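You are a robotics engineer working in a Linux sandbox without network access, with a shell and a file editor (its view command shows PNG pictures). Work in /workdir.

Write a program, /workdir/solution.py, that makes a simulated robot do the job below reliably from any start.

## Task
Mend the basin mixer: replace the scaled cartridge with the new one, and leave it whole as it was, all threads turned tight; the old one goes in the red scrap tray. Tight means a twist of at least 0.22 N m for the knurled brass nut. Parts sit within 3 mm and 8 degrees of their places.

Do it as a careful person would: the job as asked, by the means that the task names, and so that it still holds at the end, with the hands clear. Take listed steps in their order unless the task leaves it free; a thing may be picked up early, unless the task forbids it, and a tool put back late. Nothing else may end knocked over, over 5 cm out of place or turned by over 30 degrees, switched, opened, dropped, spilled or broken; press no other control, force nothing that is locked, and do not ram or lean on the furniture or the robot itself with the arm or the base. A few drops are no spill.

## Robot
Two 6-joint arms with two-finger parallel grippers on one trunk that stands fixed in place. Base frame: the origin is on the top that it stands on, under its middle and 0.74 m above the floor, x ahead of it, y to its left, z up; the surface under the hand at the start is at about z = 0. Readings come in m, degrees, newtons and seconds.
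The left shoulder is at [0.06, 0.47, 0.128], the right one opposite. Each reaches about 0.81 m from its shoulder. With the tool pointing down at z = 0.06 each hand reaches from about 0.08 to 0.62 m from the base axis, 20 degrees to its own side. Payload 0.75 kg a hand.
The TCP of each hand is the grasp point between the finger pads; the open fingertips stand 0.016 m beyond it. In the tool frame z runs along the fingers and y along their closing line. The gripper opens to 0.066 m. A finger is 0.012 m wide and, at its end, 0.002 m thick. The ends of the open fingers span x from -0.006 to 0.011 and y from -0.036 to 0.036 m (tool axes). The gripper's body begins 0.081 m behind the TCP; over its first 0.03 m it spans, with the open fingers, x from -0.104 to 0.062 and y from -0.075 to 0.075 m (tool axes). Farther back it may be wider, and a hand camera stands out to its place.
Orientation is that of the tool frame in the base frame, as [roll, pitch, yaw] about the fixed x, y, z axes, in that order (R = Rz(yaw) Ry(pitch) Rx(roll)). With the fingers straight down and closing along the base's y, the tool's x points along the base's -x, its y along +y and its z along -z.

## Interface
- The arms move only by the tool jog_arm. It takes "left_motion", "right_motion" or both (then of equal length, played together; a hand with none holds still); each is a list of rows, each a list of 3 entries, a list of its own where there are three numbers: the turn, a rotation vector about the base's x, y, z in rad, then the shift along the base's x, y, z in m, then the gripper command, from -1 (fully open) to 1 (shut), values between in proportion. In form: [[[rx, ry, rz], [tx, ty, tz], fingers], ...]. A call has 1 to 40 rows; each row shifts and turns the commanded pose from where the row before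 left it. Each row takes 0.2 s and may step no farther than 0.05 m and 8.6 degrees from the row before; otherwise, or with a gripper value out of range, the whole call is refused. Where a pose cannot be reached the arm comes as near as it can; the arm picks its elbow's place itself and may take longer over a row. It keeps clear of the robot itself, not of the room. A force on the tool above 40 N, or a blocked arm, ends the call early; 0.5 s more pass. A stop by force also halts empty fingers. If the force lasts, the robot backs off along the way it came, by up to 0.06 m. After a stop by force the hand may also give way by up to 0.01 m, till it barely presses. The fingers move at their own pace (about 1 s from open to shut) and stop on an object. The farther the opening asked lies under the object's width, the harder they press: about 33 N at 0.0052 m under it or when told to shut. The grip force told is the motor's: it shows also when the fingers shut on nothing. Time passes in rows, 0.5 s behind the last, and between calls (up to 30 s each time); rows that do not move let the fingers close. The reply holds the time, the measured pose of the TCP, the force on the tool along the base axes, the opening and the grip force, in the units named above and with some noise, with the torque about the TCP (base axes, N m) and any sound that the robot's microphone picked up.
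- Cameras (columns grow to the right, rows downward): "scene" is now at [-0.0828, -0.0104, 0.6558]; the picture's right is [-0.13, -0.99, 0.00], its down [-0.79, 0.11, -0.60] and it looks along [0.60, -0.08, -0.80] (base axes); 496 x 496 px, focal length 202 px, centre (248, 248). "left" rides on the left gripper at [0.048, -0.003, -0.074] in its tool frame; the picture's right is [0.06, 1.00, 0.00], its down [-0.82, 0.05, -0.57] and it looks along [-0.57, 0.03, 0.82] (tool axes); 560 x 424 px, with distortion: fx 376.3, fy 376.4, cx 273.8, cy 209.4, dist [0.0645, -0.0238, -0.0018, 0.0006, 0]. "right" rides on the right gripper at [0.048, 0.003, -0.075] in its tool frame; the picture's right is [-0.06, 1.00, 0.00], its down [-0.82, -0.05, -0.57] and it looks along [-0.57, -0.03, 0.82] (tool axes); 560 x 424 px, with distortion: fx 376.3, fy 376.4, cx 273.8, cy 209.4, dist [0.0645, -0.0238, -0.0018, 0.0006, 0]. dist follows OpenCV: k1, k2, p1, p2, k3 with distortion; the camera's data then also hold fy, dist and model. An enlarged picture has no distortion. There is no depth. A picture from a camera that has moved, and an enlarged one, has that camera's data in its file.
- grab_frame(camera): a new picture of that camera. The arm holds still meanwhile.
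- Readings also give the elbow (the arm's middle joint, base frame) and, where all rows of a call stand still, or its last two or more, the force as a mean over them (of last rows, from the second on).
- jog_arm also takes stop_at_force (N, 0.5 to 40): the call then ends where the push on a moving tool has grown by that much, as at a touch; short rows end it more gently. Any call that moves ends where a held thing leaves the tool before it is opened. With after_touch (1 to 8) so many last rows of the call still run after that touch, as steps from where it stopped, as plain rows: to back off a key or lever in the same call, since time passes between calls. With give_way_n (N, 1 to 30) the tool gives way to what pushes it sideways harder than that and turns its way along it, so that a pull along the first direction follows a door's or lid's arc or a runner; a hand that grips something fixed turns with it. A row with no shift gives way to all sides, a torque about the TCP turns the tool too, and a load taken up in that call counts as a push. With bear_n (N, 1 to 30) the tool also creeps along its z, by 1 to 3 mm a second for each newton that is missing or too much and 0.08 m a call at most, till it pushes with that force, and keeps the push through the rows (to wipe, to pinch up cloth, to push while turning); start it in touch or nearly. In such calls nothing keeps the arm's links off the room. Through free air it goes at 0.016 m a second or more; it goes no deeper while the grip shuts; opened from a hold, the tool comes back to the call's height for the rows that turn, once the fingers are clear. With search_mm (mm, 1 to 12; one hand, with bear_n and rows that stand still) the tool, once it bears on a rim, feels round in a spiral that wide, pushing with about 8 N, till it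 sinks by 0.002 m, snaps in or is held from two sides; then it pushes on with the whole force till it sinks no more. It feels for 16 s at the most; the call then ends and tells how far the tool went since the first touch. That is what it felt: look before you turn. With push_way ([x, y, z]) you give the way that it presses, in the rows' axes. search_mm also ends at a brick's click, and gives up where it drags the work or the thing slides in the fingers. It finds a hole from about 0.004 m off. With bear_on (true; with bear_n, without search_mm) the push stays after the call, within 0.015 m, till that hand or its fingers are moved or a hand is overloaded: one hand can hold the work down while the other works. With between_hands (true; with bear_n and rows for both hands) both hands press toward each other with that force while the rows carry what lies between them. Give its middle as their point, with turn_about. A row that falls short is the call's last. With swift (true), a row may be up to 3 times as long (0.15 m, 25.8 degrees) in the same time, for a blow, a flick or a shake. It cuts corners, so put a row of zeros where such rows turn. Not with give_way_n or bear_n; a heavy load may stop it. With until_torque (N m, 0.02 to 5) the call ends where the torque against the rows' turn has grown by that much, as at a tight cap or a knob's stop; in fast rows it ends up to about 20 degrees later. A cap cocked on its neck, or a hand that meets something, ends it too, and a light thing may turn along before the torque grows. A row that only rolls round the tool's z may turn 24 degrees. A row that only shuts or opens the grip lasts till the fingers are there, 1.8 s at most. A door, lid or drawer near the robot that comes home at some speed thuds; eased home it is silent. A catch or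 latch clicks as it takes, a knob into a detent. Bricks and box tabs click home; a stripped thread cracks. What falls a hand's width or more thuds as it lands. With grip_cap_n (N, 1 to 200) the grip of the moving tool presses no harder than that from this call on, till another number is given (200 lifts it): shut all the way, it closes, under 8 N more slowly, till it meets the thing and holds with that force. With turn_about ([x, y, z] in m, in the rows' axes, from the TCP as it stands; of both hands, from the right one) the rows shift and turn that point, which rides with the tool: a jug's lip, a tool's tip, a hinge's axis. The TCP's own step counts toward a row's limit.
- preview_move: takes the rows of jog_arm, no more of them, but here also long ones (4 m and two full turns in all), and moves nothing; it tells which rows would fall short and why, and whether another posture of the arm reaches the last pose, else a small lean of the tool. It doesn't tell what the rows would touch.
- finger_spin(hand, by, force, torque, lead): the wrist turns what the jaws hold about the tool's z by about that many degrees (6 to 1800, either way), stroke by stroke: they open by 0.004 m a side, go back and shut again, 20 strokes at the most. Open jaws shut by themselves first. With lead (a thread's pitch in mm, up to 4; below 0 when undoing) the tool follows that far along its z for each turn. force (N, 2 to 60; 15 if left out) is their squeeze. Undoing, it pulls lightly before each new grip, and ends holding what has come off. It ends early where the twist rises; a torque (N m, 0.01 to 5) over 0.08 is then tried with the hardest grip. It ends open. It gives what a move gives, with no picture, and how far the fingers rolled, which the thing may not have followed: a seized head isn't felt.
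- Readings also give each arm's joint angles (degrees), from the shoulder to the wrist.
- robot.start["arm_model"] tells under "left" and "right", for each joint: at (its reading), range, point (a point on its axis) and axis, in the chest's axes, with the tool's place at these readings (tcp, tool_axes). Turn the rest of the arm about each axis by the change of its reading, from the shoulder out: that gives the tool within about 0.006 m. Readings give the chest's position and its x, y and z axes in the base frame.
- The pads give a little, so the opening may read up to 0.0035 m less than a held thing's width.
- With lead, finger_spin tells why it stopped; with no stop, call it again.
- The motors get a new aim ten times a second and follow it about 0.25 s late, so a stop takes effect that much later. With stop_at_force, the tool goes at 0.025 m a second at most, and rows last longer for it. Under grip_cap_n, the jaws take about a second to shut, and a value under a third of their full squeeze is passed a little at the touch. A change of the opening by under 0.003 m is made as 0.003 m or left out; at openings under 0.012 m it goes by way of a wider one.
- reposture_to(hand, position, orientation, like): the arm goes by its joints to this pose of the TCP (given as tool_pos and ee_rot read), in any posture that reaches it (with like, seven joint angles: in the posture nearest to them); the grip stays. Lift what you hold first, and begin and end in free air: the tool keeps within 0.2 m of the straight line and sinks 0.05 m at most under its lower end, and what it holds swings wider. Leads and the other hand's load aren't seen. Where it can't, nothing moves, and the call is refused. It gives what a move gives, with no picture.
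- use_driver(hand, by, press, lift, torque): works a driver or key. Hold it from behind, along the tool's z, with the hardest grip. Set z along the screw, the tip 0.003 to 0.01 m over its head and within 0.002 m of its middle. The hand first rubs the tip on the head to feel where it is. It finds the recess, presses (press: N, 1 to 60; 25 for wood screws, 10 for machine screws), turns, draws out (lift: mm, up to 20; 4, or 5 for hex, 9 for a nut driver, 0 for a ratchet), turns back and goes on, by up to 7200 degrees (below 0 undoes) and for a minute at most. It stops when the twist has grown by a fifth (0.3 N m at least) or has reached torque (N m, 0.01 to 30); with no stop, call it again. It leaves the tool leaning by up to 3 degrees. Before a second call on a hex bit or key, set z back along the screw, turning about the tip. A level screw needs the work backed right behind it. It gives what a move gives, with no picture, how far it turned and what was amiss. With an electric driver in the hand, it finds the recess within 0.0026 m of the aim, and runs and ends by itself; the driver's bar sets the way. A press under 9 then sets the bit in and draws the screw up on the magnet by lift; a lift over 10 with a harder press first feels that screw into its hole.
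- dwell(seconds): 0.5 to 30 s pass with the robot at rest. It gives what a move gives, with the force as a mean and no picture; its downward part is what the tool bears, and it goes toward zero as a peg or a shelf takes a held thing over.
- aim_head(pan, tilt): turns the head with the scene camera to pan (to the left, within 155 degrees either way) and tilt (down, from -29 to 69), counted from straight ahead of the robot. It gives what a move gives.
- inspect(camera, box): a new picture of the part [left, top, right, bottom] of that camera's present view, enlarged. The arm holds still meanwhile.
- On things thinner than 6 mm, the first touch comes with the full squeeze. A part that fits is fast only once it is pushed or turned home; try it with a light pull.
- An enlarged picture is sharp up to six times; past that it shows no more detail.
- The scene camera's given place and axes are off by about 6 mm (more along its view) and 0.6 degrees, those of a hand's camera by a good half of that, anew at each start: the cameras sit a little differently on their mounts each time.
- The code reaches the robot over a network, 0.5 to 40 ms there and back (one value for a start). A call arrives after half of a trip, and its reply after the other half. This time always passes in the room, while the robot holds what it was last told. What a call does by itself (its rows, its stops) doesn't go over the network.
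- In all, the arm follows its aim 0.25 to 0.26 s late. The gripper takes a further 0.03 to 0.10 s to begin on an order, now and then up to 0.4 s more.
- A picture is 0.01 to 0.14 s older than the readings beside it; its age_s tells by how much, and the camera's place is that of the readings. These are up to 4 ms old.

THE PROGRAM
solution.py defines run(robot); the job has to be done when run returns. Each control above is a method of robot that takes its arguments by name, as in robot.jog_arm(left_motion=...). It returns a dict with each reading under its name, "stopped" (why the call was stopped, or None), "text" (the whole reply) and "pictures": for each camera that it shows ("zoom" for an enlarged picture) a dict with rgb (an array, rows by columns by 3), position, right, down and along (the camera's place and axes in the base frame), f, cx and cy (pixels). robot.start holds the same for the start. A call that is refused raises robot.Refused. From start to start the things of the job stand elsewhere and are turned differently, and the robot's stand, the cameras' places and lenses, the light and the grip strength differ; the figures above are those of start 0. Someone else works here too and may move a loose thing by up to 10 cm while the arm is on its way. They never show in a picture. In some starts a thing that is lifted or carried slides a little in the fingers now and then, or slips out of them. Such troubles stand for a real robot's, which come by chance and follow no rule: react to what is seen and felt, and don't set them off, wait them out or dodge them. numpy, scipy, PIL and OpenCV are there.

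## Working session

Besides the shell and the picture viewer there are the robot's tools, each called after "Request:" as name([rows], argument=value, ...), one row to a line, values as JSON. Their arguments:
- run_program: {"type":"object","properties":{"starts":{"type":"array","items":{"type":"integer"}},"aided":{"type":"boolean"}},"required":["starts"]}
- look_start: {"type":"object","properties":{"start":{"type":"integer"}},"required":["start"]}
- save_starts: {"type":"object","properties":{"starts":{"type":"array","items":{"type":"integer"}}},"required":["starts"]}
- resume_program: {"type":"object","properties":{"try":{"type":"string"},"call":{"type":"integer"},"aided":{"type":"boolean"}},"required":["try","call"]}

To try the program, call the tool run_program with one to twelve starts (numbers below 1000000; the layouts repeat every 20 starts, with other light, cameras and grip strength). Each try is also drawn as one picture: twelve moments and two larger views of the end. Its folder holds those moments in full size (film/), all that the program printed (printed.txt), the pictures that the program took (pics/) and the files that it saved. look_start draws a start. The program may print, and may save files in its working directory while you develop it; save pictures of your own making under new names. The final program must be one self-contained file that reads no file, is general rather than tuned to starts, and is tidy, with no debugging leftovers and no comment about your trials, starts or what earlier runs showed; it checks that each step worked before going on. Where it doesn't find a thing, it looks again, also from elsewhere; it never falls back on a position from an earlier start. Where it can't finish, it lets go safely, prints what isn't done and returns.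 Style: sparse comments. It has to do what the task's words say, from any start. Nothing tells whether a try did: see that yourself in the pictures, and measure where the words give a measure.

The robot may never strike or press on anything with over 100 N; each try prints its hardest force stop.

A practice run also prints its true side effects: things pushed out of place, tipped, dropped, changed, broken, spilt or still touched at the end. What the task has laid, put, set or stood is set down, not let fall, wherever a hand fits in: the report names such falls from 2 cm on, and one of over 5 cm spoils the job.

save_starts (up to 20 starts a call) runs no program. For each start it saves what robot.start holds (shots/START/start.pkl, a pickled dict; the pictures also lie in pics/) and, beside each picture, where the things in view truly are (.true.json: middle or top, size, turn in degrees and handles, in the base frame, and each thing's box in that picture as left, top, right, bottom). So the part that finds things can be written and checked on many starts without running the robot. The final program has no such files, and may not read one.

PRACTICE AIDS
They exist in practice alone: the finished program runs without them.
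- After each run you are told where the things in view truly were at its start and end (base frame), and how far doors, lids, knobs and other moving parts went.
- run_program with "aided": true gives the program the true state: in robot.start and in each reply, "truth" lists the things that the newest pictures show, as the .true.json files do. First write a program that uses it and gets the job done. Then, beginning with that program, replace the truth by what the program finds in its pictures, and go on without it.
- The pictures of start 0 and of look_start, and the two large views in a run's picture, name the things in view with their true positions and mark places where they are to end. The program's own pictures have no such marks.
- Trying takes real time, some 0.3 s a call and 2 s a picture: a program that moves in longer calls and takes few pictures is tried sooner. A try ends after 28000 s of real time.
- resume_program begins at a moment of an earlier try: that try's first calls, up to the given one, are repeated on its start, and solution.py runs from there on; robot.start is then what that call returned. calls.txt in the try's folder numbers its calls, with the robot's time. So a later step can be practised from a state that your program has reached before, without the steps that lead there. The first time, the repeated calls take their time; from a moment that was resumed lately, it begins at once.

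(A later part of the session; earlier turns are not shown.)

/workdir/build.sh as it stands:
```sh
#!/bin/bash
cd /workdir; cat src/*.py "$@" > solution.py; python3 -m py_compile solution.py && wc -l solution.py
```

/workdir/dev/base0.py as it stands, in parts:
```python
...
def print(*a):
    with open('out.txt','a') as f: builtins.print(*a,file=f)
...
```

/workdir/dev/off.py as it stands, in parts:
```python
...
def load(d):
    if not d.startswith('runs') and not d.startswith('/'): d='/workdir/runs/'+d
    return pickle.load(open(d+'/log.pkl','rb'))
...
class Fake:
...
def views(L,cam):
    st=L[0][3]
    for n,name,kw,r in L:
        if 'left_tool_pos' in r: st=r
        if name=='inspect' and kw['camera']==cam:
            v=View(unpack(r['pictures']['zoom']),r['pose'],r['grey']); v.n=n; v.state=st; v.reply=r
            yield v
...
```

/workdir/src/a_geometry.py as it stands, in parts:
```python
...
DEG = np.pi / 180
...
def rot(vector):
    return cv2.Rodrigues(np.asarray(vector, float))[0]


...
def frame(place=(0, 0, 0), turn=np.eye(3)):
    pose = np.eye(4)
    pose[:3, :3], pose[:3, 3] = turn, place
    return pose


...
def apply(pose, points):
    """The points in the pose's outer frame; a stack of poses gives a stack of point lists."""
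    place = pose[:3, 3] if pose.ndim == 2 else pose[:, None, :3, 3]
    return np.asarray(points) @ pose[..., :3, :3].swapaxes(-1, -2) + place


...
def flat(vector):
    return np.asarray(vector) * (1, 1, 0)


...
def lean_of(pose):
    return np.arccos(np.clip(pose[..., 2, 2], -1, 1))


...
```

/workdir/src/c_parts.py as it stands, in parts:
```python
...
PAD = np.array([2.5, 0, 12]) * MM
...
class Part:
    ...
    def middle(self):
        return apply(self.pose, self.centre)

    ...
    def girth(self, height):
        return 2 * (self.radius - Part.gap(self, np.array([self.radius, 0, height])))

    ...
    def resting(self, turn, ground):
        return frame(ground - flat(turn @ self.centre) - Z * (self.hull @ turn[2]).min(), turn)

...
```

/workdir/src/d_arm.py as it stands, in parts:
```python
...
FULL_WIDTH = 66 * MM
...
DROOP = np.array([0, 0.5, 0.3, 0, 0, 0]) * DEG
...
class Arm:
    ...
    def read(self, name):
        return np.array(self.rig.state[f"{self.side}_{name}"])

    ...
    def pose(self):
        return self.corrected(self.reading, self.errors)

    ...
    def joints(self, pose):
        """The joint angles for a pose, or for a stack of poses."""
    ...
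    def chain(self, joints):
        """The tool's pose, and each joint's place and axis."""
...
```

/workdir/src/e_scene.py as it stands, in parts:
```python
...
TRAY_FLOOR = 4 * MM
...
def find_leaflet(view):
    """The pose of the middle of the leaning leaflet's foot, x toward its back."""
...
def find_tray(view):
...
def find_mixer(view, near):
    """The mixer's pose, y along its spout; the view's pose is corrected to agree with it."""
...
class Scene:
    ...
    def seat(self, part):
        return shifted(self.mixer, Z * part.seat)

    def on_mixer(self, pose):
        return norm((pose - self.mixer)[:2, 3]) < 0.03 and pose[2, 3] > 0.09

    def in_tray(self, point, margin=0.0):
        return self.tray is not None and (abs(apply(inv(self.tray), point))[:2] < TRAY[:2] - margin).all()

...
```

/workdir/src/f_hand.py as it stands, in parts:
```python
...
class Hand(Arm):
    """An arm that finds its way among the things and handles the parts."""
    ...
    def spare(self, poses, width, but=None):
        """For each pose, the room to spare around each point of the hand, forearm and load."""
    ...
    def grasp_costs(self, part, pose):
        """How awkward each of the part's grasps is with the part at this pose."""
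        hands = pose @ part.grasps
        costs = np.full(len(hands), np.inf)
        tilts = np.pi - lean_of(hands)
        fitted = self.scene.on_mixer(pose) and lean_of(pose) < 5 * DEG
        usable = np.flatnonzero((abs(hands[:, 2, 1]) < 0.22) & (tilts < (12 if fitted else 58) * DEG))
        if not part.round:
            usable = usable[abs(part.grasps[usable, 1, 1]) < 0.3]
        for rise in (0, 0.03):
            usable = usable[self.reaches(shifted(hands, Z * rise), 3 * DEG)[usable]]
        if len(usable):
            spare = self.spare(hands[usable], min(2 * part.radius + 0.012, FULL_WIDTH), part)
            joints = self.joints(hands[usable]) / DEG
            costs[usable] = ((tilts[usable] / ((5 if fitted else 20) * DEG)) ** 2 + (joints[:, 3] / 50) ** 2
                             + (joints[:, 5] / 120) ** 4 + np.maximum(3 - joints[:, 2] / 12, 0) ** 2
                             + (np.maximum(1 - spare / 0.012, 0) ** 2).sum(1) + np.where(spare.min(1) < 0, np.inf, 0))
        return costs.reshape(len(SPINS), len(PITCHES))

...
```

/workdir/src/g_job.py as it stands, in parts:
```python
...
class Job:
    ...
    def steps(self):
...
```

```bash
        self.move(part, ([part.resting(self.scene.mixer[:3, :3], spot)] for spot in spots), [self.fitter])

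    def scrap(self, part):
        spots = apply(self.scene.tray, [(x, 0, TRAY_FLOOR) for x in (0, -0.02, 0.02)])
        self.move(part, [[frame(spot) for spot in spots]], self.hands)

    def fit(self, part):
        if not self.is_engaged(part) or part is self.cover:
            self.move(part, [[self.scene.seat(part)]], [self.fitter])
        elif part is self.nut:
            yaw = heading(part.middle - self.fitter.shoulder)
            self.fitter.reach_for(part, frame(Z * part.pinch, part.pose[:3, :3].T @ hand_turn(yaw)) @ frame(-PAD * Z))
            self.wound = THREAD
            self.twist = self.fitter.tighten(part, THREAD * (self.twist == 0))
        else:
            self.fitter.press(part)

    def best_plan(self, part, start, goals, hands):
        return min(((*hand.plan(part, start, goals), hand) for hand in hands), key=lambda plan: plan[0])

    def move(self, part, choices, hands):
        """Take the part to the first choice of goals that can be reached, or else a stage nearer."""
        for goals in choices:
            cost, grasp, goal, hand = self.best_plan(part, part.pose, goals, hands)
            if grasp is not None:
                break
        else:
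            cost, grasp, goal, hand = self.stopover(part, goals, hands)
        self.use(hand).reach_for(part, grasp)
        if part is self.nut and self.is_engaged(part):
            hand.close_on(part)
            hand.unscrew(part, self.wound)
            self.wound = 0
        else:
            hand.close_on(part)
            if not hand.lift():
                raise Retry("it is stuck")
        if self.scene.on_mixer(goal):
            hand.travel(shifted(goal, Z * (hand.clear_height() + 6 * MM - part.seat)) @ inv(hand.hold))
            hand.insert(goal, 6 if part in (self.nut, self.cover) else 12)
        else:
            hand.travel(shifted(goal, Z * 0.022) @ inv(hand.hold))
            hand.set_down(goal)

    def stopover(self, part, goals, hands):
        """A plan that stands the part where it can be taken on to a goal."""
        spots = sorted(self.scene.free_spots(part, 0.05),
                       key=lambda spot: norm(spot - flat(part.middle)) + norm(spot - flat(goals[0][:3, 3])))
        plans = []
        for rank, spot in enumerate(spots[:60]):
            stop = part.resting(self.scene.mixer[:3, :3], spot)
            onward = self.best_plan(part, stop, goals, hands)
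            if onward[1] is not None:
                cost, *plan = self.best_plan(part, part.pose, [stop], self.hands)
                if plan[0] is not None:
                    plans.append((cost + onward[0] + 0.1 * rank, *plan))
            if len(plans) == 10:
                break
        if not plans:
            raise Failed(f"the {part.name} is out of reach")
        return min(plans, key=lambda plan: plan[0])


def run(robot):
    job = Job(robot)
    steps = list(job.steps())
    try:
        while steps:
            steps[0][1]()
            del steps[0]
    except (Failed, Retry, robot.Refused) as trouble:
        print(f"Stopped: {trouble}. Not done: {'; '.join(name for name, _ in steps)}.")
        for tidy in (job.hand.let_go, job.hand.park):
            with suppress(Retry, robot.Refused):
                tidy()
    else:
        print("The mixer is mended.")
E
sed -i 's/^from itertools import product/from contextlib import suppress\nfrom functools import partial\nfrom itertools import product/' src/a_geometry.py
cat > dev/trace.py <<'E'
import functools
def _st(h):
    p=h.pose; s=f'F={h.force} Tz={h.twist} w={h.width*1e3:.1f} pad={(apply(p,PAD)*1e3).round(1)} tilt={180-lean_of(p)/DEG:.1f}'
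    if h.load: s+=f' load={_ps(p@h.hold)}'
    return s
def _ps(p):
    return 'None' if p is None else f'{(p[:3,3]*1e3).round(1)} lean {lean_of(p)/DEG:.1f} yaw {heading(p[:,0])/DEG:.1f}'
_NAMES={'lever':'mixer lever','cover':'chrome cover','nut':'knurled brass nut','old cartridge':'scaled cartridge','new cartridge':'new cartridge'}
def _truth(scene,part):
    for n,name,kw,r in Logged.log[::-1][:1]:
        for t in r.get('truth',[]):
            if t['name']==_NAMES[part.name] and 'centre' in t:
                m=[u for u in Logged.log[0][3]['truth'] if u['name']=='chrome cover'][0]['centre']
                c=apply(scene.mixer,np.array(t['centre'])-flat(m))
                return f"TRUE c={(c*1e3).round(1)} foot={t['foot_top_z'][0]} tilt={t['tilt']} yaw={t['yaw']}"
    return ''
def _wrap(cls,name,show=None,before=None):
    fn=getattr(cls,name)
    @functools.wraps(fn)
    def g(s,*a,**k):
        t=time.process_time()
        if before: dbg('>',name,before(s,*a,**k))
        try: r=fn(s,*a,**k)
        except (Retry,Failed) as e: dbg('!',name,type(e).__name__,e); raise
        t=time.process_time()-t
        if show: dbg(name,show(s,r,*a,**k),f'cpu {t:.1f}' if t>1 else '')
        return r
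    setattr(cls,name,g)
_track=track
def track(view,part,pose,*a,**k):
    r=_track(view,part,pose,*a,**k); track.q=r[1]; Logged.log[view.n][3].setdefault('tracks',[]).append((part.name,pose,r,a,k)); Logged.log[view.n][3]['clear']=np.packbits(view.clear)
    return r
_wrap(Hand,'steer',lambda s,r,local,miss,step=0*X: f'    . miss={(miss*1e3).round(1)} step={norm(step)*1e3:.1f} at={(apply(s.pose,local)*1e3).round(1)} F={s.force} w={s.width*1e3:.1f}')
_wrap(Hand,'roll',lambda s,r,angle,*a,**k: f'    . {angle/DEG:.1f} q6={s.joints(s.reading)[5]/DEG:.1f} '+_st(s))
for _n in('travel','settle','relax','close_on','lift','let_go','back_off'): _wrap(Hand,_n,lambda s,r,*a,**k: _st(s))
_wrap(Hand,'advance',lambda s,r,*a: f'left={r*1e3:.1f} limit={a[-1]} '+_st(s))
_wrap(Hand,'examine',lambda s,r,part: f'q={track.q:.2f} {_ps(part.pose)} {_truth(s.scene,part)}')
_wrap(Hand,'feel',lambda s,r: f'q={track.q:.2f} hold={(s.hold[:3,3]*1e3).round(1)} {_ps(s.pose@s.hold)} {_truth(s.scene,s.load)}')
_wrap(Hand,'calibrate',lambda s,r,*a: f'{s.side} {r} {(s.errors[:10]/DEG).round(2)} {(s.errors[10:]*1e3).round(1)}')
_wrap(Hand,'fit_errors',lambda s,r,S,T,n: f'    . {len(S)} {len(T)} {r}')
_wrap(Hand,'reach_for',None,lambda s,part,g: f'{s.side} {part.name} at {_ps(part.pose)} pitch {180-lean_of(g)/DEG:.0f} q={(s.joints(part.pose@g)/DEG).round()}')
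_wrap(Hand,'tighten',lambda s,r,*a: f'{r:.2f}')
for _n in('set_down','insert'): _wrap(Hand,_n,None,lambda s,g,*a:_ps(g))
_wrap(Hand,'press',None,lambda s,p:p.name)
_wrap(Scene,'survey',lambda s,r: f'mixer {_ps(s.mixer)} tray {_ps(s.tray)} leaflet {_ps(s.leaflet)}')
_wrap(Job,'find',lambda s,r,part: f'{part.name} {_ps(part.pose)} {_truth(s.scene,part)}')
_wrap(Job,'stopover',lambda s,r,*a: f'{r[0]:.1f} {_ps(r[2])}')
_wrap(Job,'repeat',None,lambda s,step,d,part: f'=========== {step.__name__} {part.name}')
run=logged(run)
E
python3 - <<'E'
p='/workdir/src/d_arm.py'; s=open(p).read()
s=s.replace("        return np.median(abs(residuals(x)[19:]))\n","        return np.median(abs(residuals(x)))\n")
open(p,'w').write(s)
E
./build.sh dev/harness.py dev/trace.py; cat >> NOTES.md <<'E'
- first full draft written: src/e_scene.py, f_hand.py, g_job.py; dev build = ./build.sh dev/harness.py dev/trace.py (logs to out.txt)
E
```

```text
1563 solution.py
```

```bash
cd /workdir && cat > dev/fake.py <<'E'
# kinematic stand-in for planner tests
exec(open('/workdir/dev/off.py').read())
class KRobot:
    class Refused(Exception): pass
    def __init__(s,L):
        s.L=L; s.start=Fake(L).start; s.state=dict(s.start); s.calls=0; s.rows=0; s.job=None; s.worst=1; s.turn=0
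    def jog_arm(s,**kw):
        s.calls+=1; st=dict(s.state,stopped=None)
        for h in s.job.hands:
            rows=kw.get(h.side+'_motion')
            if not rows: continue
            if not hasattr(h,'cmd'): h.cmd=h.order.copy()
            for t,d,g in rows:
                assert norm(d)<=.05 and norm(t)<=24*DEG,(t,d); s.rows+=1
                h.cmd=frame(h.cmd[:3,3]+d,rot(t)@h.cmd[:3,:3])
                if g==1 and s.part.name=='nut' and s.job.wound and s.job.scene.on_mixer(s.job.new.pose): s.turn-=t[2]
            p=h.chain(h.joints(h.cmd)+DROOP)[0]
            st[h.side+'_tool_pos']=p[:3,3]; st[h.side+'_ee_rot']=Rotation.from_matrix(p[:3,:3]).as_euler('xyz')/DEG
            w=(1-g)/2*FULL_WIDTH
            if g==1: w=h.held_width if h.load else s.part.girth(np.clip(apply(inv(s.part.pose)@p,PAD)[2],0,s.part.height))
            st[h.side+'_gripper_width']=w; st[h.side+'_wrist_force']=[0,0,0]; st[h.side+'_wrist_torque']=[0,0,np.clip((s.turn/DEG-1090)*.03,0,.55)*(g==1)]
        s.state=st; return st
def setup(d):
    L=load(d); r=KRobot(L); job=r.job=Job(r); sc=job.scene; V=list(views(L,'scene')); T={}
    for e in L:
        for t in e[3].get('truth',[]): T[t['name']]=np.r_[t.get('centre',t.get('top'))[:2],0]
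    def survey():
        sc.mixer=find_mixer(V[1],T['chrome cover']); V[0].pose=job.rig.head=V[1].pose; sc.first_view=V[0]; sc.leaflet=find_leaflet(V[0]); sc.tray=find_tray(V[0])
    sc.survey=survey
    def find(part,*a):
        if part.pose is None: part.pose=frame(T['new cartridge'])
    job.find=find
    return r,job
def _ex(s,part):
    if s.scene.on_mixer(part.pose): part.pose=s.scene.seat(part)
    else: part.pose=part.resting(part.pose[:3,:3],flat(part.middle)+Z*TRAY_FLOOR*s.scene.in_tray(part.middle))
Hand.examine=_ex; Hand.feel=lambda s:None
class _V: pose=np.eye(4)
Hand.look=lambda s,*a:(setattr(s,'looks',getattr(s,'looks',0)+1),_V())[1]; Hand.fit_errors=lambda *a:0
_sm=sight_mixer; sight_mixer=lambda v:isinstance(v,_V) or _sm(v); sight_fingers=lambda *a:False
LOG=[]
_rf=Hand.reach_for
def rf(s,part,g):
    s.rig.robot.part=part; LOG.append(f'{s.side[0].upper()}:{part.name[:3]}({part.middle[0]:.2f},{part.middle[1]:.2f})t{180-lean_of(part.pose@g)/DEG:.0f}r{s.joints(part.pose@g)[5]/DEG:.0f}'); _rf(s,part,g)
Hand.reach_for=rf
_ro=Hand.route
def ro(s,goal):
    t=time.time(); P=_ro(s,goal); m=s.spare(np.array(P),s.width).min()
    if m<.003 or time.time()-t>2: LOG.append(f'[room {m*1e3:.0f} {time.time()-t:.1f}s]')
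    return P
Hand.route=ro
if __name__=='__main__' and sys.argv[0].endswith('fake.py'):
    D=sorted(glob.glob('runs/01[78]_*'))
    for i in map(int,sys.argv[1:]):
        r,job=setup(D[i]); LOG.clear(); t=time.time()
        try:
            for name,step in job.steps(): step()
        except (Failed,Retry) as e: LOG.append(f'FAILED {name} {e}')
        print(i,[h.looks for h in job.hands],r.calls,r.rows,f'{time.time()-t:.0f}s',' '.join(LOG))
E
python3 dev/fake.py 0 14 15
```

```text
0 [6, 8] 329 1263 4s L:lev(0.30,0.12)t5r34 L:cov(0.30,0.10)t0r18 L:nut(0.30,0.10)t0r18 L:old(0.30,0.10)t10r3 L:new(0.22,0.20)t0r60 L:nut(0.16,0.12)t0r0 L:nut(0.30,0.10)t0r-0 L:cov(0.16,0.27)t0r11 L:lev(0.28,0.30)t5r55
14 [6, 8] 327 1285 4s R:lev(0.32,0.01)t0r-44 R:cov(0.32,-0.01)t0r-15 R:nut(0.32,-0.01)t0r0 R:old(0.32,-0.01)t0r15 R:new(0.42,-0.12)t0r-1 R:nut(0.13,-0.24)t0r13 R:nut(0.32,-0.01)t0r-0 R:cov(0.19,0.03)t0r0 R:lev(0.16,-0.12)t0r-32
15 [6, 8] 359 1453 5s L:lev(0.31,0.08)t0r46 L:cov(0.31,0.06)t5r1 L:nut(0.31,0.06)t0r16 [room -2 0.4s] L:old(0.31,0.06)t5r17 R:new(0.38,-0.25)t0r-26 L:new(0.13,-0.03)t0r8 L:nut(0.16,0.06)t0r-2 L:nut(0.31,0.06)t0r-0 L:cov(0.28,0.24)t5r15 L:lev(0.19,0.18)t0r37
```

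```bash
cd /workdir && sed -i 's/((5 if fitted else 20) \* DEG)/((4 if fitted else 15) * DEG)/; s/+ (np.maximum(1 - spare \/ 0.012, 0) \*\* 2).sum(1) +/+ (np.maximum(0.5 - spare \/ 0.025, 0) ** 2).sum(1) +/' src/f_hand.py && (python3 dev/fake.py $(seq 0 9) > /tmp/f0 2>&1 & python3 dev/fake.py $(seq 10 19) > /tmp/f1 2>&1; wait; cat /tmp/f0 /tmp/f1 | sed 's/0\././g'); ./build.sh dev/harness.py dev/trace.py
```

```text
0 [6, 8] 330 1299 5s L:lev(.30,.12)t5r34 L:cov(.30,.10)t0r18 L:nut(.30,.10)t0r18 L:old(.30,.10)t5r-69 L:new(.22,.20)t0r60 L:nut(.16,.12)t0r0 L:nut(.30,.10)t0r-0 L:cov(.16,.27)t0r11 L:lev(.28,.30)t5r55
1 [5, 8] 354 1419 9s L:lev(.25,.12)t0r42 L:cov(.25,.10)t0r12 L:nut(.25,.10)t0r-47 L:old(.25,.10)t0r12 R:old(.37,.00)t0r26 L:new(.22,-.05)t0r3 L:nut(.25,.30)t0r-27 L:nut(.25,.10)t0r0 L:cov(.10,.18)t0r-7 L:lev(.16,.27)t0r39
2 [6, 8] 384 1524 13s L:lev(.31,.08)t0r31 L:cov(.31,.06)t0r-58 L:nut(.31,.06)t0r16 [room -2 .4s] L:old(.31,.06)t0r1 R:old(.22,-.06)t0r8 R:new(.14,-.14)t0r16 L:new(.22,-.06)t0r-13 L:nut(.16,.06)t0r-2 L:nut(.31,.06)t0r-0 L:cov(.28,.27)t0r-42 L:lev(.19,.18)t0r22
3 [6, 8] 360 1432 10s L:lev(.32,.12)t0r49 L:cov(.32,.10)t0r19 L:nut(.32,.10)t0r-56 L:old(.32,.10)t0r4 R:old(.19,.03)t0r-15 L:new(.17,-.06)t0r-19 L:nut(.31,.30)t0r-34 L:nut(.32,.10)t0r0 L:cov(.16,.15)t0r2 L:lev(.22,.24)t0r47
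4 [5, 8] 359 1432 8s L:lev(.20,.12)t0r36 L:cov(.20,.10)t0r-68 L:nut(.20,.10)t0r6 L:old(.20,.10)t0r6 R:old(.22,-.03)t0r40 L:new(.32,-.05)t5r-4 L:nut(.31,.21)t0r29 L:nut(.20,.10)t0r-0 L:cov(.22,.30)t0r-31 L:lev(.10,.24)t0r24
5 [6, 8] 354 1479 8s L:lev(.31,.12)t0r34 L:cov(.31,.10)t0r-70 L:nut(.31,.10)t0r5 L:old(.31,.10)t0r5 R:old(.31,-.03)t0r45 L:new(.24,-.10)t5r3 L:nut(.16,.12)t0r-14 L:nut(.31,.10)t0r-0 L:cov(.28,.30)t0r-52 L:lev(.19,.24)t0r27
6 [6, 8] 359 1477 7s L:lev(.24,.07)t0r39 L:cov(.24,.05)t5r25 L:nut(.24,.05)t0r-66 L:old(.24,.05)t0r39 R:new(.24,-.13)t0r-13 L:new(.37,-.00)t0r33 L:nut(.34,.18)t0r-46 L:nut(.24,.05)t0r-0 L:cov(.22,.24)t5r40 L:lev(.13,.18)t0r27
7 [6, 8] 384 1531 10s L:lev(.30,.11)t0r48 L:cov(.30,.09)t0r-57 L:nut(.30,.09)t0r18 L:old(.30,.09)t0r-12 R:old(.25,-.06)t0r5 R:new(.17,-.19)t0r-6 L:new(.22,-.06)t0r-13 L:nut(.13,.12)t0r-4 L:nut(.30,.09)t0r0 L:cov(.28,.30)t0r-37 L:lev(.19,.21)t0r40
8 [5, 8] 331 1285 5s L:lev(.16,.17)t0r2 L:cov(.16,.15)t0r-12 L:nut(.16,.15)t0r-12 L:old(.16,.15)t5r3 L:new(.13,.01)t0r-6 L:nut(.28,.06)t0r-2 L:nut(.16,.15)t0r-0 L:cov(.34,.36)t0r38 L:lev(.25,.33)t0r35
9 [5, 8] 361 1418 16s L:lev(.26,.12)t5r14 L:cov(.26,.10)t0r28 L:nut(.26,.10)t0r-46 L:old(.26,.10)t0r14 R:old(.37,.00)t0r-18 L:new(.15,.01)t0r-4 L:nut(.28,.30)t0r-22 L:nut(.26,.10)t0r-0 L:cov(.13,.18)t0r14 L:lev(.19,.27)t5r19
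10 [5, 8] 331 1277 4s L:lev(.25,.17)t0r15 L:cov(.25,.15)t0r-59 L:nut(.25,.15)t0r15 [room -3 .4s] L:old(.25,.15)t0r1 [room -3 .1s] L:new(.32,.22)t0r-58 L:nut(.10,.12)t0r-9 L:nut(.25,.15)t0r0 L:cov(.28,.33)t0r-92 L:lev(.10,.24)t0r-6
11 [5, 8] 383 1484 10s L:lev(.31,.17)t0r38 L:cov(.31,.15)t0r-52 L:nut(.31,.15)t0r8 L:old(.31,.15)t0r-22 R:old(.37,.00)t0r26 R:new(.21,-.14)t0r6 L:new(.25,-.03)t0r-9 L:nut(.16,.15)t0r-13 L:nut(.31,.15)t0r0 L:cov(.28,.36)t0r-27 L:lev(.19,.27)t0r30
12 [6, 8] 334 1463 5s L:lev(.25,.07)t0r40 L:cov(.25,.05)t0r-65 L:nut(.25,.05)t0r10 R:old(.25,.05)t5r-6 L:new(.16,-.11)t5r-5 L:nut(.10,.12)t0r-8 L:nut(.25,.05)t0r0 L:cov(.25,.24)t0r-125 L:lev(.16,.21)t0r34
13 [6, 8] 359 1436 8s L:lev(.31,.12)t0r34 L:cov(.31,.10)t0r-70 L:nut(.31,.10)t0r5 L:old(.31,.10)t0r5 R:old(.31,-.03)t0r46 L:new(.20,.02)t0r-13 L:nut(.16,.12)t0r-14 L:nut(.31,.10)t0r-0 L:cov(.28,.30)t0r-52 L:lev(.19,.24)t0r28
14 [6, 8] 327 1285 4s R:lev(.32,.01)t0r-44 R:cov(.32,-.01)t0r-15 R:nut(.32,-.01)t0r0 R:old(.32,-.01)t0r15 R:new(.42,-.12)t0r-1 R:nut(.13,-.24)t0r13 R:nut(.32,-.01)t0r-0 R:cov(.19,.03)t0r0 R:lev(.16,-.12)t0r-32
15 [6, 8] 359 1453 6s L:lev(.31,.08)t0r46 L:cov(.31,.06)t5r1 L:nut(.31,.06)t0r16 [room -2 .4s] L:old(.31,.06)t5r17 R:new(.38,-.25)t0r-26 L:new(.13,-.03)t0r8 L:nut(.16,.06)t0r-2 L:nut(.31,.06)t0r-0 L:cov(.28,.24)t5r15 L:lev(.19,.18)t0r37
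16 [6, 8] 359 1526 7s L:lev(.25,.07)t0r40 L:cov(.25,.05)t0r-65 L:nut(.25,.05)t0r10 R:old(.25,.05)t5r-5 R:new(.21,-.14)t0r-40 L:new(.16,-.06)t0r-4 L:nut(.10,.12)t0r-8 L:nut(.25,.05)t0r0 L:cov(.25,.24)t0r-125 L:lev(.16,.21)t0r35
17 [5, 8] 359 1504 14s L:lev(.30,.13)t0r47 L:cov(.30,.11)t0r-57 L:nut(.30,.11)t0r17 [room -3 .4s] L:old(.30,.11)t0r3 [room -0 .1s] R:old(.31,-.03)t0r29 L:new(.21,-.02)t0r-13 L:nut(.16,.12)t0r0 L:nut(.30,.11)t0r-0 L:cov(.28,.30)t0r-128 L:lev(.19,.24)t0r41
18 [6, 8] 359 1423 10s L:lev(.31,.12)t0r34 L:cov(.31,.10)t0r-71 L:nut(.31,.10)t0r19 L:old(.31,.10)t0r4 R:old(.19,.00)t0r29 L:new(.47,.12)t0r5 L:nut(.16,.12)t0r1 L:nut(.31,.10)t0r-0 L:cov(.28,.30)t0r-37 L:lev(.19,.24)t0r27
19 [6, 8] 327 1277 4s L:lev(.31,.12)t0r48 L:cov(.31,.10)t0r-56 L:nut(.31,.10)t0r3 L:old(.31,.10)t10r4 L:new(.20,.04)t0r-12 L:nut(.13,.15)t0r-18 L:nut(.31,.10)t0r0 L:cov(.28,.30)t0r-37 L:lev(.19,.24)t0r42
1563 solution.py
```

Request:
run_program(starts=[120,122], aided=true)

```text
start 120: the program ran to its end; ended at 594 s after 540 calls; force stops 0; side effects: none; picture: runs/019_start120/film.png
truly, at the start (base frame, m): new cartridge middle [0.222, 0.197, 0.035], turned 33.0 degrees; chrome cover middle [0.305, 0.1, 0.138], turned -90.0 degrees; mixer lever middle [0.305, 0.135, 0.167], turned -90.0 degrees; red scrap tray top [0.325, -0.084, 0.004], turned 122.0 degrees; mixer leaflet middle [0.592, 0.207, 0.133], turned -75.0 degrees
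truly, at the end (base frame, m): chrome cover middle [0.305, 0.101, 0.138], turned -88.0 degrees; mixer lever middle [0.303, 0.134, 0.167], turned -87.0 degrees; scaled cartridge middle [0.314, -0.067, 0.039], turned -91.0 degrees; red scrap tray top [0.325, -0.084, 0.004], turned 122.0 degrees
The mixer is mended.

start 122: the program ran to its end; ended at 332 s after 215 calls; force stops 0; side effects: none; picture: runs/019_start122/film.png
truly, at the start (base frame, m): new cartridge middle [0.141, -0.145, 0.035], turned -60.0 degrees; chrome cover middle [0.305, 0.05, 0.138], turned -90.0 degrees; mixer lever middle [0.305, 0.084, 0.167], turned -90.0 degrees; red scrap tray top [0.37, -0.125, 0.004], turned 111.0 degrees; red scrap tray middle [0.37, -0.125, 0.014], turned 111.0 degrees; mixer leaflet middle [0.605, -0.032, 0.133], turned -79.0 degrees
truly, at the end (base frame, m): new cartridge middle [0.141, -0.145, 0.035], turned -60.0 degrees; chrome cover middle [0.288, 0.238, 0.014], turned -83.0 degrees; knurled brass nut middle [0.137, 0.09, 0.009], turned -95.0 degrees; mixer lever middle [0.198, 0.197, 0.01], turned -90.0 degrees; scaled cartridge middle [0.305, 0.049, 0.152], turned -90.0 degrees; red scrap tray top [0.37, -0.125, 0.004], turned 111.0 degrees
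The old cartridge: it slipped out of the fingers; trying again.
Stopped: the old cartridge is out of reach. Not done: put the old cartridge in the tray; fit the new cartridge; fit the nut; fit the cover; fit the lever; check the tray and clear the hands.
```

```bash
cd /workdir; cat > sh.sh <<'E'
#!/bin/bash
# sh.sh RUN [from to] : compact log; with a call range also the fine steps
f=$(ls -d /workdir/runs/*$1 | tail -1)/out.txt
if [ -z "$2" ]; then grep -v '    \. ' $f; else awk -F'[][]' -v a=$2 -v b=$3 '$2+0>=a && $2+0<=b' $f; fi | sed -e 's/  */ /g; s/\[ /[/g; s/ \]/]/g; s/\. \. /. /; s/steer \. //' | cut -c1-170
E
./sh.sh 019_start120 | grep -v 'travel\|back_off\|settle\|lift '
```

```text
[6] survey mixer [305.2 96.7 0.] lean 0.0 yaw 0.3 tray [326.9 -88.6 0.] lean 0.0 yaw 122.0 leaflet [506.1 179.7 0.] lean 0.0 yaw 15.8 
[24] calibrate right True [0.64 0.38 -0.52 -1.3 -1.47 -0.84 0.01 -0.06 1.55 0.31] [-6.5 -3.3 -0.2] cpu 2.5
[49] calibrate left True [0.93 -0.08 0.03 -2.54 -1.18 -1.93 -0.01 0.09 -0.17 -0.05] [-2.6 -1.2 0.6] cpu 4.2
[52] find new cartridge [221.1 192.7 0.2] lean 0.3 yaw 0.0 TRUE c=[221.8 193.4 35.] foot=0.0 tilt=0 yaw=33.0 cpu 7.1
[52] > repeat =========== lay_aside lever
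[52] > reach_for left lever at [305.2 96.7 153.] lean 0.0 yaw 0.3 pitch 5 q=[-56. 26. 70. -3. 80. 35.]
[55] examine q=0.97 [305.4 96.6 152.9] lean 0.3 yaw 0.0 TRUE c=[305.1 131.7 167.] foot=0.153 tilt=0 yaw=-90.0 
[64] advance left=-0.1 limit=9 F=[0.1 -1.2 2.6] Tz=-0.03 w=54.0 pad=[306.6 96.3 161.4] tilt=4.9 
[65] close_on F=[0.6 -1.4 8.] Tz=-0.03 w=37.0 pad=[305.3 95.8 161.1] tilt=4.9 load=[305.3 96.6 152.9] lean 0.3 yaw 0.0 
[68] HEARD pop
[72] advance left=0.4 limit=32 F=[-1. 1.9 -2.4] Tz=0.03 w=37.0 pad=[304.8 95.9 191.8] tilt=3.9 load=[304.7 96.9 183.6] lean 1.4 yaw -0.3 
[73] > set_down [280.1 280. 0.] lean 0.0 yaw 0.3
[75] feel q=0.96 hold=[3.2 -0.1 20.7] [281.7 278.8 25.9] lean 1.5 yaw 0.9 TRUE c=[280.3 314.6 39.] foot=0.024 tilt=2 yaw=-89.0 
[78] advance left=-0.3 limit=10 F=[0.4 -0.7 1.4] Tz=-0.02 w=37.0 pad=[280. 280.3 12.4] tilt=4.2 load=[279.8 280.3 3.7] lean 0.3 yaw 0.1 
[80] advance left=7.7 limit=4.5 F=[0.9 0.4 6.8] Tz=-0.02 w=37.0 pad=[280.8 279.3 8.4] tilt=4.2 load=[280.7 279.4 -0.3] lean 0.3 yaw 0.2 
[81] relax F=[1.7 -0.5 -0.4] Tz=-0.01 w=37.0 pad=[279.7 279.4 8.5] tilt=4.1 
[85] examine q=0.99 [279.5 280.2 -0.] lean 0.1 yaw 0.3 TRUE c=[278.3 315.6 14.] foot=0.0 tilt=0 yaw=-90.0 
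[85] > repeat =========== lay_aside cover
[85] > reach_for left cover at [305.2 96.7 124.] lean 0.0 yaw 0.3 pitch 0 q=[-57. 30. 69. 0. 81. 18.]
[88] examine q=0.87 [305.1 96.1 123.7] lean 1.1 yaw 0.3 TRUE c=[305.2 96.7 138.] foot=0.124 tilt=0 yaw=-90.0 
[98] advance left=-2.0 limit=9 F=[0.9 0.7 0.2] Tz=-0.01 w=65.9 pad=[304.3 95.9 130.3] tilt=1.0 
[99] close_on F=[-1. 1.1 3.] Tz=-0.02 w=52.1 pad=[304.2 96. 130.2] tilt=1.0 load=[304.2 95.9 123.7] lean 1.1 yaw 0.3 
[108] advance left=-0.5 limit=32 F=[-2.5 1.5 -2.8] Tz=-0.03 w=52.1 pad=[304.7 95.2 190.9] tilt=0.9 load=[304.6 95.1 184.5] lean 0.8 yaw -0.2 
[109] > set_down [160. 270. 0.] lean 0.0 yaw 0.3
[111] feel q=0.86 hold=[2.3 0.1 18.5] [161.4 268.9 22.7] lean 0.8 yaw 0.2 TRUE c=[160.5 270.1 36.] foot=0.022 tilt=1 yaw=-89.0 
[117] advance left=-0.2 limit=10 F=[-0.3 0.4 1.5] Tz=0.05 w=52.1 pad=[159.2 271.2 10.2] tilt=1.0 load=[159.4 270.8 3.8] lean 0.7 yaw 0.4 
[119] advance left=8.2 limit=4.5 F=[-0.1 1.3 9.6] Tz=-0.04 w=51.8 pad=[159.8 269.8 6.7] tilt=1.1 load=[160.1 269.5 0.2] lean 0.9 yaw 0.5 
[120] relax F=[0.8 -1.7 0.8] Tz=0.02 w=51.8 pad=[159.3 271.4 6.4] tilt=0.7 
[124] examine q=0.96 [159. 271.5 0.4] lean 0.0 yaw 0.6 TRUE c=[158.5 272.1 14.] foot=0.0 tilt=0 yaw=-89.0 
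[124] > repeat =========== lay_aside nut
[124] > reach_for left nut at [305.2 96.7 126.] lean 0.0 yaw 0.3 pitch 0 q=[-57. 30. 69. -0. 81. 18.]
[127] examine q=0.87 [305.4 96.7 126.] lean 0.5 yaw 0.3 TRUE c=[305.2 96.7 134.] foot=0.126 tilt=0 yaw=-90.0 
[139] advance left=0.3 limit=9 F=[0. -0.6 2.1] Tz=-0.04 w=65.9 pad=[305.3 96.8 133.8] tilt=0.6 
[140] close_on F=[0.4 -1.8 6.] Tz=-0.02 w=46.7 pad=[305.3 96.8 132.5] tilt=0.7 load=[305.3 96.6 126.] lean 0.5 yaw 0.3 
[145] advance left=0.2 limit=9 F=[-3. 3.8 -1.9] Tz=-0.01 w=58.6 pad=[307. 95.7 136.7] tilt=1.6 
[146] close_on F=[-2.9 3.9 -0.3] Tz=-0.01 w=47.0 pad=[307.1 95.3 136.7] tilt=1.6 load=[305.2 96.2 126.] lean 0.5 yaw 0.3 
[150] close_on F=[-1.9 2.3 -0.1] Tz=-0.02 w=46.2 pad=[306.8 95.7 137.9] tilt=1.8 load=[305.3 96.4 127.3] lean 0.5 yaw -59.7 
[156] advance left=0.4 limit=9 F=[2. -1.3 1.9] Tz=-0.03 w=58.3 pad=[307.6 95. 137.3] tilt=1.5 
[163] close_on F=[-1.2 2.5 0.4] Tz=0.0 w=46.7 pad=[306.7 95.6 135.7] tilt=1.8 load=[305.3 96.3 128.5] lean 0.5 yaw -119.7 
[173] close_on F=[-1.8 3.3 -0.4] Tz=-0.03 w=47.0 pad=[307.3 95.5 136.1] tilt=1.7 load=[305.4 96.4 129.8] lean 0.5 yaw -179.7 
[182] advance left=0.7 limit=12 F=[-1.5 1.3 -3.7] Tz=0.02 w=46.7 pad=[305.3 93.4 188.8] tilt=2.3 load=[305.6 96.1 183.3] lean 0.1 yaw 120.3 
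[183] > set_down [160. 120. 0.] lean 0.0 yaw 0.3
[185] feel q=1.00 hold=[-0.3 0. 18.] [160.7 118.9 27.] lean 3.3 yaw 0.1 TRUE c=[160.1 120.1 35.] foot=0.026 tilt=3 yaw=-95.0 
[190] advance left=-0.8 limit=10 F=[-0.6 0.6 1.5] Tz=-0.05 w=46.7 pad=[157.2 121.9 9.3] tilt=1.3 load=[159.6 120.8 3.2] lean 0.3 yaw 0.2 
[192] advance left=8.1 limit=4.5 F=[-1. -0.4 7.] Tz=0.05 w=46.7 pad=[158.1 119.8 6.1] tilt=1.0 load=[160.5 118.7 0.1] lean 0.6 yaw 0.3 
[193] relax F=[1.1 -1.5 0.7] Tz=0.02 w=46.7 pad=[158. 120.8 6.] tilt=1.1 
[197] examine q=1.00 [160.2 119.9 0.2] lean 0.1 yaw 0.4 TRUE c=[160.1 121.1 9.] foot=0.0 tilt=0 yaw=-95.0 
[197] > repeat =========== scrap old cartridge
[197] > reach_for left old cartridge at [305.2 96.7 102.] lean 0.0 yaw 0.3 pitch 10 q=[-56. 23. 78. -1. 69. 3.]
[200] examine q=0.82 [305.9 95.5 101.8] lean 1.2 yaw 0.3 TRUE c=[305.2 96.7 137.] foot=0.102 tilt=0 yaw=-90.0 
[212] advance left=-0.1 limit=9 F=[1.2 -0.8 1.8] Tz=0.02 w=40.5 pad=[305.1 96.4 144.6] tilt=10.8 
[213] close_on F=[0. 0.2 6.9] Tz=0.0 w=23.5 pad=[305.1 96.4 144.2] tilt=10.7 load=[305.8 95.5 101.8] lean 1.2 yaw 0.3 
[222] advance left=-3.2 limit=32 F=[0. 0.5 -3.1] Tz=-0.05 w=23.5 pad=[305.9 95.2 191.6] tilt=9.7 load=[306.1 94.9 149.2] lean 0.2 yaw 0.2 
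[223] > set_down [316.3 -71.6 4.] lean 0.0 yaw 0.0
[225] feel q=0.91 hold=[9.4 0.6 54.2] [318.6 -68.5 23.4] lean 1.0 yaw 0.1 TRUE c=[319. -68.2 59.] foot=0.023 tilt=1 yaw=-91.0 
[236] advance left=-2.1 limit=10 F=[0.9 -4.1 1.5] Tz=0.02 w=23.5 pad=[315.5 -72.5 48.7] tilt=9.9 load=[316. -72.8 5.9] lean 0.4 yaw 0.0 
[237] advance left=7.8 limit=4.5 F=[4.4 -5.9 5.7] Tz=0.04 w=23.5 pad=[314.9 -72.1 46.5] tilt=9.9 load=[315.3 -72.4 3.8] lean 0.3 yaw 0.0 
[239] relax F=[1.1 -1.5 1.2] Tz=0.03 w=23.5 pad=[314.2 -70.8 46.5] tilt=9.5 
[243] examine q=0.95 [314.2 -70.6 3.8] lean 0.2 yaw 0.1 TRUE c=[315. -70.2 39.] foot=0.004 tilt=0 yaw=-91.0 
[243] > repeat =========== fit new cartridge
[243] > reach_for left new cartridge at [221.1 192.7 0.2] lean 0.3 yaw 0.0 pitch 0 q=[-60. 14. 110. -0. 55. 45.]
[246] examine q=0.94 [221.5 191.7 -0.6] lean 0.3 yaw 0.0 TRUE c=[221.8 193.4 35.] foot=0.0 tilt=0 yaw=33.0 
[257] advance left=0.4 limit=9 F=[1. -0.6 2.3] Tz=0.06 w=39.4 pad=[221.5 191.4 42.8] tilt=0.9 
[258] close_on F=[0.6 -1.5 6.6] Tz=-0.02 w=23.5 pad=[220.8 191.6 42.4] tilt=0.9 load=[220.9 191.9 -0.6] lean 0.3 yaw 0.0 
[261] advance left=-0.0 limit=32 F=[1.3 -1.4 -2.8] Tz=-0.01 w=23.5 pad=[220.7 192.4 54.4] tilt=0.9 load=[220.7 192.8 11.4] lean 0.3 yaw -0.1 
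[262] > insert [305.2 96.7 102.] lean 0.0 yaw 0.3
[268] advance left=-1.1 limit=8 F=[0.5 -1.1 1.8] Tz=0.04 w=23.5 pad=[305.6 96.5 183.9] tilt=0.9 load=[305.2 97.1 140.9] lean 0.6 yaw 0.1 
[270] feel q=0.94 hold=[3.3 -0.1 55.4] [305. 97. 140.2] lean 0.9 yaw 0.1 TRUE c=[305.2 97.7 177.] foot=0.141 tilt=1 yaw=33.0 
[284] advance left=1.6 limit=6 F=[0.6 -1.1 6.5] Tz=-0.01 w=23.5 pad=[305.5 96.4 144.] tilt=0.7 load=[305.2 96.8 100.6] lean 0.8 yaw 0.2 
[284] advance left=-1.4 limit=12 F=[0.6 -1.1 6.5] Tz=-0.01 w=23.5 pad=[305.5 96.4 144.] tilt=0.7 load=[305.2 96.8 100.6] lean 0.8 yaw 0.2 
[285] relax F=[-0.4 -0.3 -2.4] Tz=0.0 w=23.5 pad=[305.4 96.5 144.1] tilt=0.7 
[289] examine q=0.94 [305. 96. 102.7] lean 1.2 yaw 0.2 TRUE c=[305.2 96.7 137.] foot=0.102 tilt=0 yaw=33.0 
[289] > repeat =========== fit nut
[289] > reach_for left nut at [160.2 119.9 0.2] lean 0.1 yaw 0.4 pitch 0 q=[-74. 25. 103. -0. 52. 1.]
[292] examine q=0.99 [159.9 119.8 0.5] lean 0.3 yaw 0.4 TRUE c=[160.1 121.1 9.] foot=0.0 tilt=0 yaw=-95.0 
[297] advance left=0.6 limit=9 F=[0.3 -1.2 1.8] Tz=0.0 w=63.7 pad=[159.6 120.4 8.6] tilt=0.3 
[298] close_on F=[1.3 -1.4 5.] Tz=0.0 w=47.0 pad=[160.3 121.3 7.7] tilt=0.1 load=[160.6 120. 0.5] lean 0.3 yaw 0.4 
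[302] advance left=-1.0 limit=32 F=[0. 1.1 -3.8] Tz=0.03 w=47.0 pad=[160.4 121.1 20.7] tilt=0.6 load=[160.7 120. 13.5] lean 0.6 yaw 0.4 
[303] > insert [305.2 96.7 126.] lean 0.0 yaw 0.3
[317] advance left=-0.3 limit=8 F=[2.4 -2.9 1.] Tz=0.02 w=47.0 pad=[304.8 97.7 154.9] tilt=0.2 load=[305.2 96.5 147.7] lean 0.2 yaw 0.5 
[319] feel q=0.99 hold=[0.8 -0. 19.6] [305.3 96.2 147.2] lean 1.2 yaw 0.5 TRUE c=[305.2 96.7 156.] foot=0.147 tilt=1 yaw=-95.0 
[327] advance left=7.1 limit=6 F=[0.8 -2.9 10.9] Tz=-0.01 w=47.0 pad=[304.8 98. 137.6] tilt=0.9 load=[305.3 96.4 130.1] lean 1.9 yaw 0.4 
[327] advance left=4.1 limit=6 F=[0.8 -2.9 10.9] Tz=-0.01 w=47.0 pad=[304.8 98. 137.6] tilt=0.9 load=[305.3 96.4 130.1] lean 1.9 yaw 0.4 
[328] relax F=[-3.1 3.9 -1.2] Tz=0.02 w=47.0 pad=[304.5 98.3 137.6] tilt=0.7 
[332] examine q=0.93 [305.2 96.4 130.3] lean 0.2 yaw 0.4 TRUE c=[305.2 96.7 139.] foot=0.13 tilt=0 yaw=-95.0 
[332] > reach_for left nut at [305.2 96.4 130.3] lean 0.2 yaw 0.4 pitch 0 q=[-57. 29. 69. 0. 81. -0.]
[335] examine q=0.94 [305.2 96.4 130.5] lean 0.5 yaw 0.4 TRUE c=[305.2 96.7 139.] foot=0.13 tilt=0 yaw=-95.0 
[344] advance left=-0.1 limit=9 F=[1.2 -1.8 2.8] Tz=-0.03 w=62.9 pad=[304. 98.9 137.9] tilt=0.5 
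[347] close_on F=[0.6 -0.8 2.6] Tz=0.02 w=46.2 pad=[305.1 94.1 136.6] tilt=0.3 load=[304.8 96.4 130.5] lean 0.5 yaw 0.4 
[356] advance left=-0.0 limit=9 F=[-2. 4.8 -1.1] Tz=0.0 w=58.1 pad=[305.4 94.6 137.] tilt=0.0 
[357] close_on F=[-0.6 1.9 1.] Tz=0.01 w=46.7 pad=[305.4 94.2 137.] tilt=0.1 load=[305.1 96.4 130.5] lean 0.5 yaw 0.4 
[367] close_on F=[0.2 1.1 0.8] Tz=0.0 w=47.0 pad=[305.4 94.1 135.6] tilt=0.2 load=[305.2 96.4 130.5] lean 0.5 yaw 0.4 
[376] advance left=-0.1 limit=9 F=[-0.7 1.4 -0.6] Tz=-0.01 w=58.9 pad=[305.4 93.6 137.1] tilt=0.0 
[379] close_on F=[0.3 0.4 0.1] Tz=0.0 w=46.2 pad=[305.5 93.9 137.3] tilt=0.2 load=[305.2 96.4 130.5] lean 0.5 yaw 0.4 
[405] examine q=0.87 [305.1 96.5 126.3] lean 0.3 yaw 0.3 TRUE c=[305.2 96.7 135.] foot=0.126 tilt=0 yaw=-110.0 
[405] tighten 0.47 
[405] > repeat =========== fit cover
[405] > reach_for left cover at [159. 271.5 0.4] lean 0.0 yaw 0.6 pitch 0 q=[-64. 2. 133. -0. 45. 11.]
[408] examine q=0.94 [159. 271.3 0.3] lean 0.5 yaw 0.6 TRUE c=[158.5 272.1 14.] foot=0.0 tilt=0 yaw=-89.0 
[421] advance left=0.5 limit=9 F=[1.2 -0.5 2.3] Tz=0.03 w=65.9 pad=[158.8 272.1 9.4] tilt=0.2 
[422] close_on F=[1.1 0. 7.3] Tz=-0.01 w=51.8 pad=[158.7 272.2 9.1] tilt=0.4 load=[158.9 271.3 0.3] lean 0.5 yaw 0.6 
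[425] advance left=-0.0 limit=32 F=[0.5 -0.2 -2.3] Tz=-0.04 w=51.8 pad=[158.5 272.8 21.1] tilt=0.1 load=[158.7 271.8 12.4] lean 0.7 yaw 1.0 
[426] > insert [305.2 96.7 124.] lean 0.0 yaw 0.3
[435] advance left=0.2 limit=8 F=[0.2 0.8 2.5] Tz=0.02 w=51.8 pad=[306.1 98.7 160.] tilt=0.8 load=[306.4 97.7 151.2] lean 0.3 yaw 0.7 
[437] feel q=0.93 hold=[0.9 -0.2 21.1] [306.5 97.2 150.7] lean 0.8 yaw 0.7 TRUE c=[306.2 97.7 165.] foot=0.151 tilt=1 yaw=-89.0 
[454] advance left=2.6 limit=6 F=[-0.8 0.4 13.2] Tz=-0.1 w=51.6 pad=[305.2 97.4 132.7] tilt=0.7 load=[305.5 95.7 123.6] lean 1.3 yaw 0.8 
[454] advance left=-0.4 limit=6 F=[-0.8 0.4 13.2] Tz=-0.1 w=51.6 pad=[305.2 97.4 132.7] tilt=0.7 load=[305.5 95.7 123.6] lean 1.3 yaw 0.8 
[455] relax F=[0.2 0.3 -3.8] Tz=-0.02 w=51.6 pad=[304.3 98.6 132.8] tilt=0.5 
[459] examine q=0.85 [305. 96.9 123.5] lean 1.3 yaw 1.0 TRUE c=[305.2 97.7 138.] foot=0.124 tilt=0 yaw=-88.0 
[459] > repeat =========== fit lever
[459] > reach_for left lever at [279.5 280.2 -0.] lean 0.1 yaw 0.3 pitch 5 q=[-38. 12. 122. -6. 43. 55.]
[462] examine q=0.97 [279.4 280. 0.1] lean 0.2 yaw 0.4 TRUE c=[278.3 315.6 14.] foot=0.0 tilt=0 yaw=-90.0 
[475] advance left=0.6 limit=9 F=[0.8 -0.2 1.9] Tz=0.04 w=53.7 pad=[279.7 280.2 9.2] tilt=5.0 
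[476] close_on F=[-0.2 -0.1 6.7] Tz=0.0 w=37.0 pad=[279.1 280.2 8.4] tilt=5.2 load=[279.1 280. 0.1] lean 0.2 yaw 0.4 
[480] advance left=0.4 limit=32 F=[-0.4 0.6 -4.] Tz=0.04 w=37.0 pad=[278.7 280.2 20.] tilt=4.9 load=[278.7 280.1 11.7] lean 0.5 yaw 0.2 
[481] > insert [305.2 96.7 153.] lean 0.0 yaw 0.3
[487] advance left=-2.4 limit=8 F=[1.3 -3.1 1.1] Tz=0.04 w=37.0 pad=[304.9 97.3 185.9] tilt=5.1 load=[304.9 97.2 177.6] lean 0.8 yaw 0.5 
[489] feel q=0.98 hold=[2. -0.1 20.5] [304.6 96.3 175.9] lean 2.8 yaw -3.2 TRUE c=[307.1 131.7 188.] foot=0.172 tilt=3 yaw=-93.0 
[501] advance left=3.7 limit=6 F=[2.8 -1.5 8.3] Tz=0.01 w=37.0 pad=[305. 97. 162.2] tilt=2.7 load=[305. 96.2 153.7] lean 0.5 yaw -0.1 
[504] advance left=0.6 limit=12 F=[1.2 -2.2 12.3] Tz=0.01 w=37.0 pad=[305.2 96.9 162.1] tilt=3.2 load=[305.2 95.9 153.6] lean 0.8 yaw -0.0 
[505] relax F=[0.8 -2.5 -4.7] Tz=0.0 w=37.0 pad=[304.9 97.7 162.8] tilt=2.9 
[509] examine q=0.96 [305.3 96.5 155.2] lean 4.2 yaw 2.3 TRUE c=[303.1 131.7 166.] foot=0.148 tilt=5 yaw=-87.0 
[509] > press lever
[526] HEARD snap
[533] advance left=2.1 limit=27 F=[3.2 -1.4 26.5] Tz=-0.03 w=0.0 pad=[306.5 96.7 184.1] tilt=5.6 
[535] relax F=[-2.3 4.1 -2.] Tz=-0.04 w=0.0 pad=[299.2 100. 184.1] tilt=3.5 
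[539] examine q=0.95 [305.3 96.5 152.8] lean 0.2 yaw 3.1 TRUE c=[303.1 130.7 167.] foot=0.153 tilt=0 yaw=-87.0 
[540] cpu 29.5 wall 480
```

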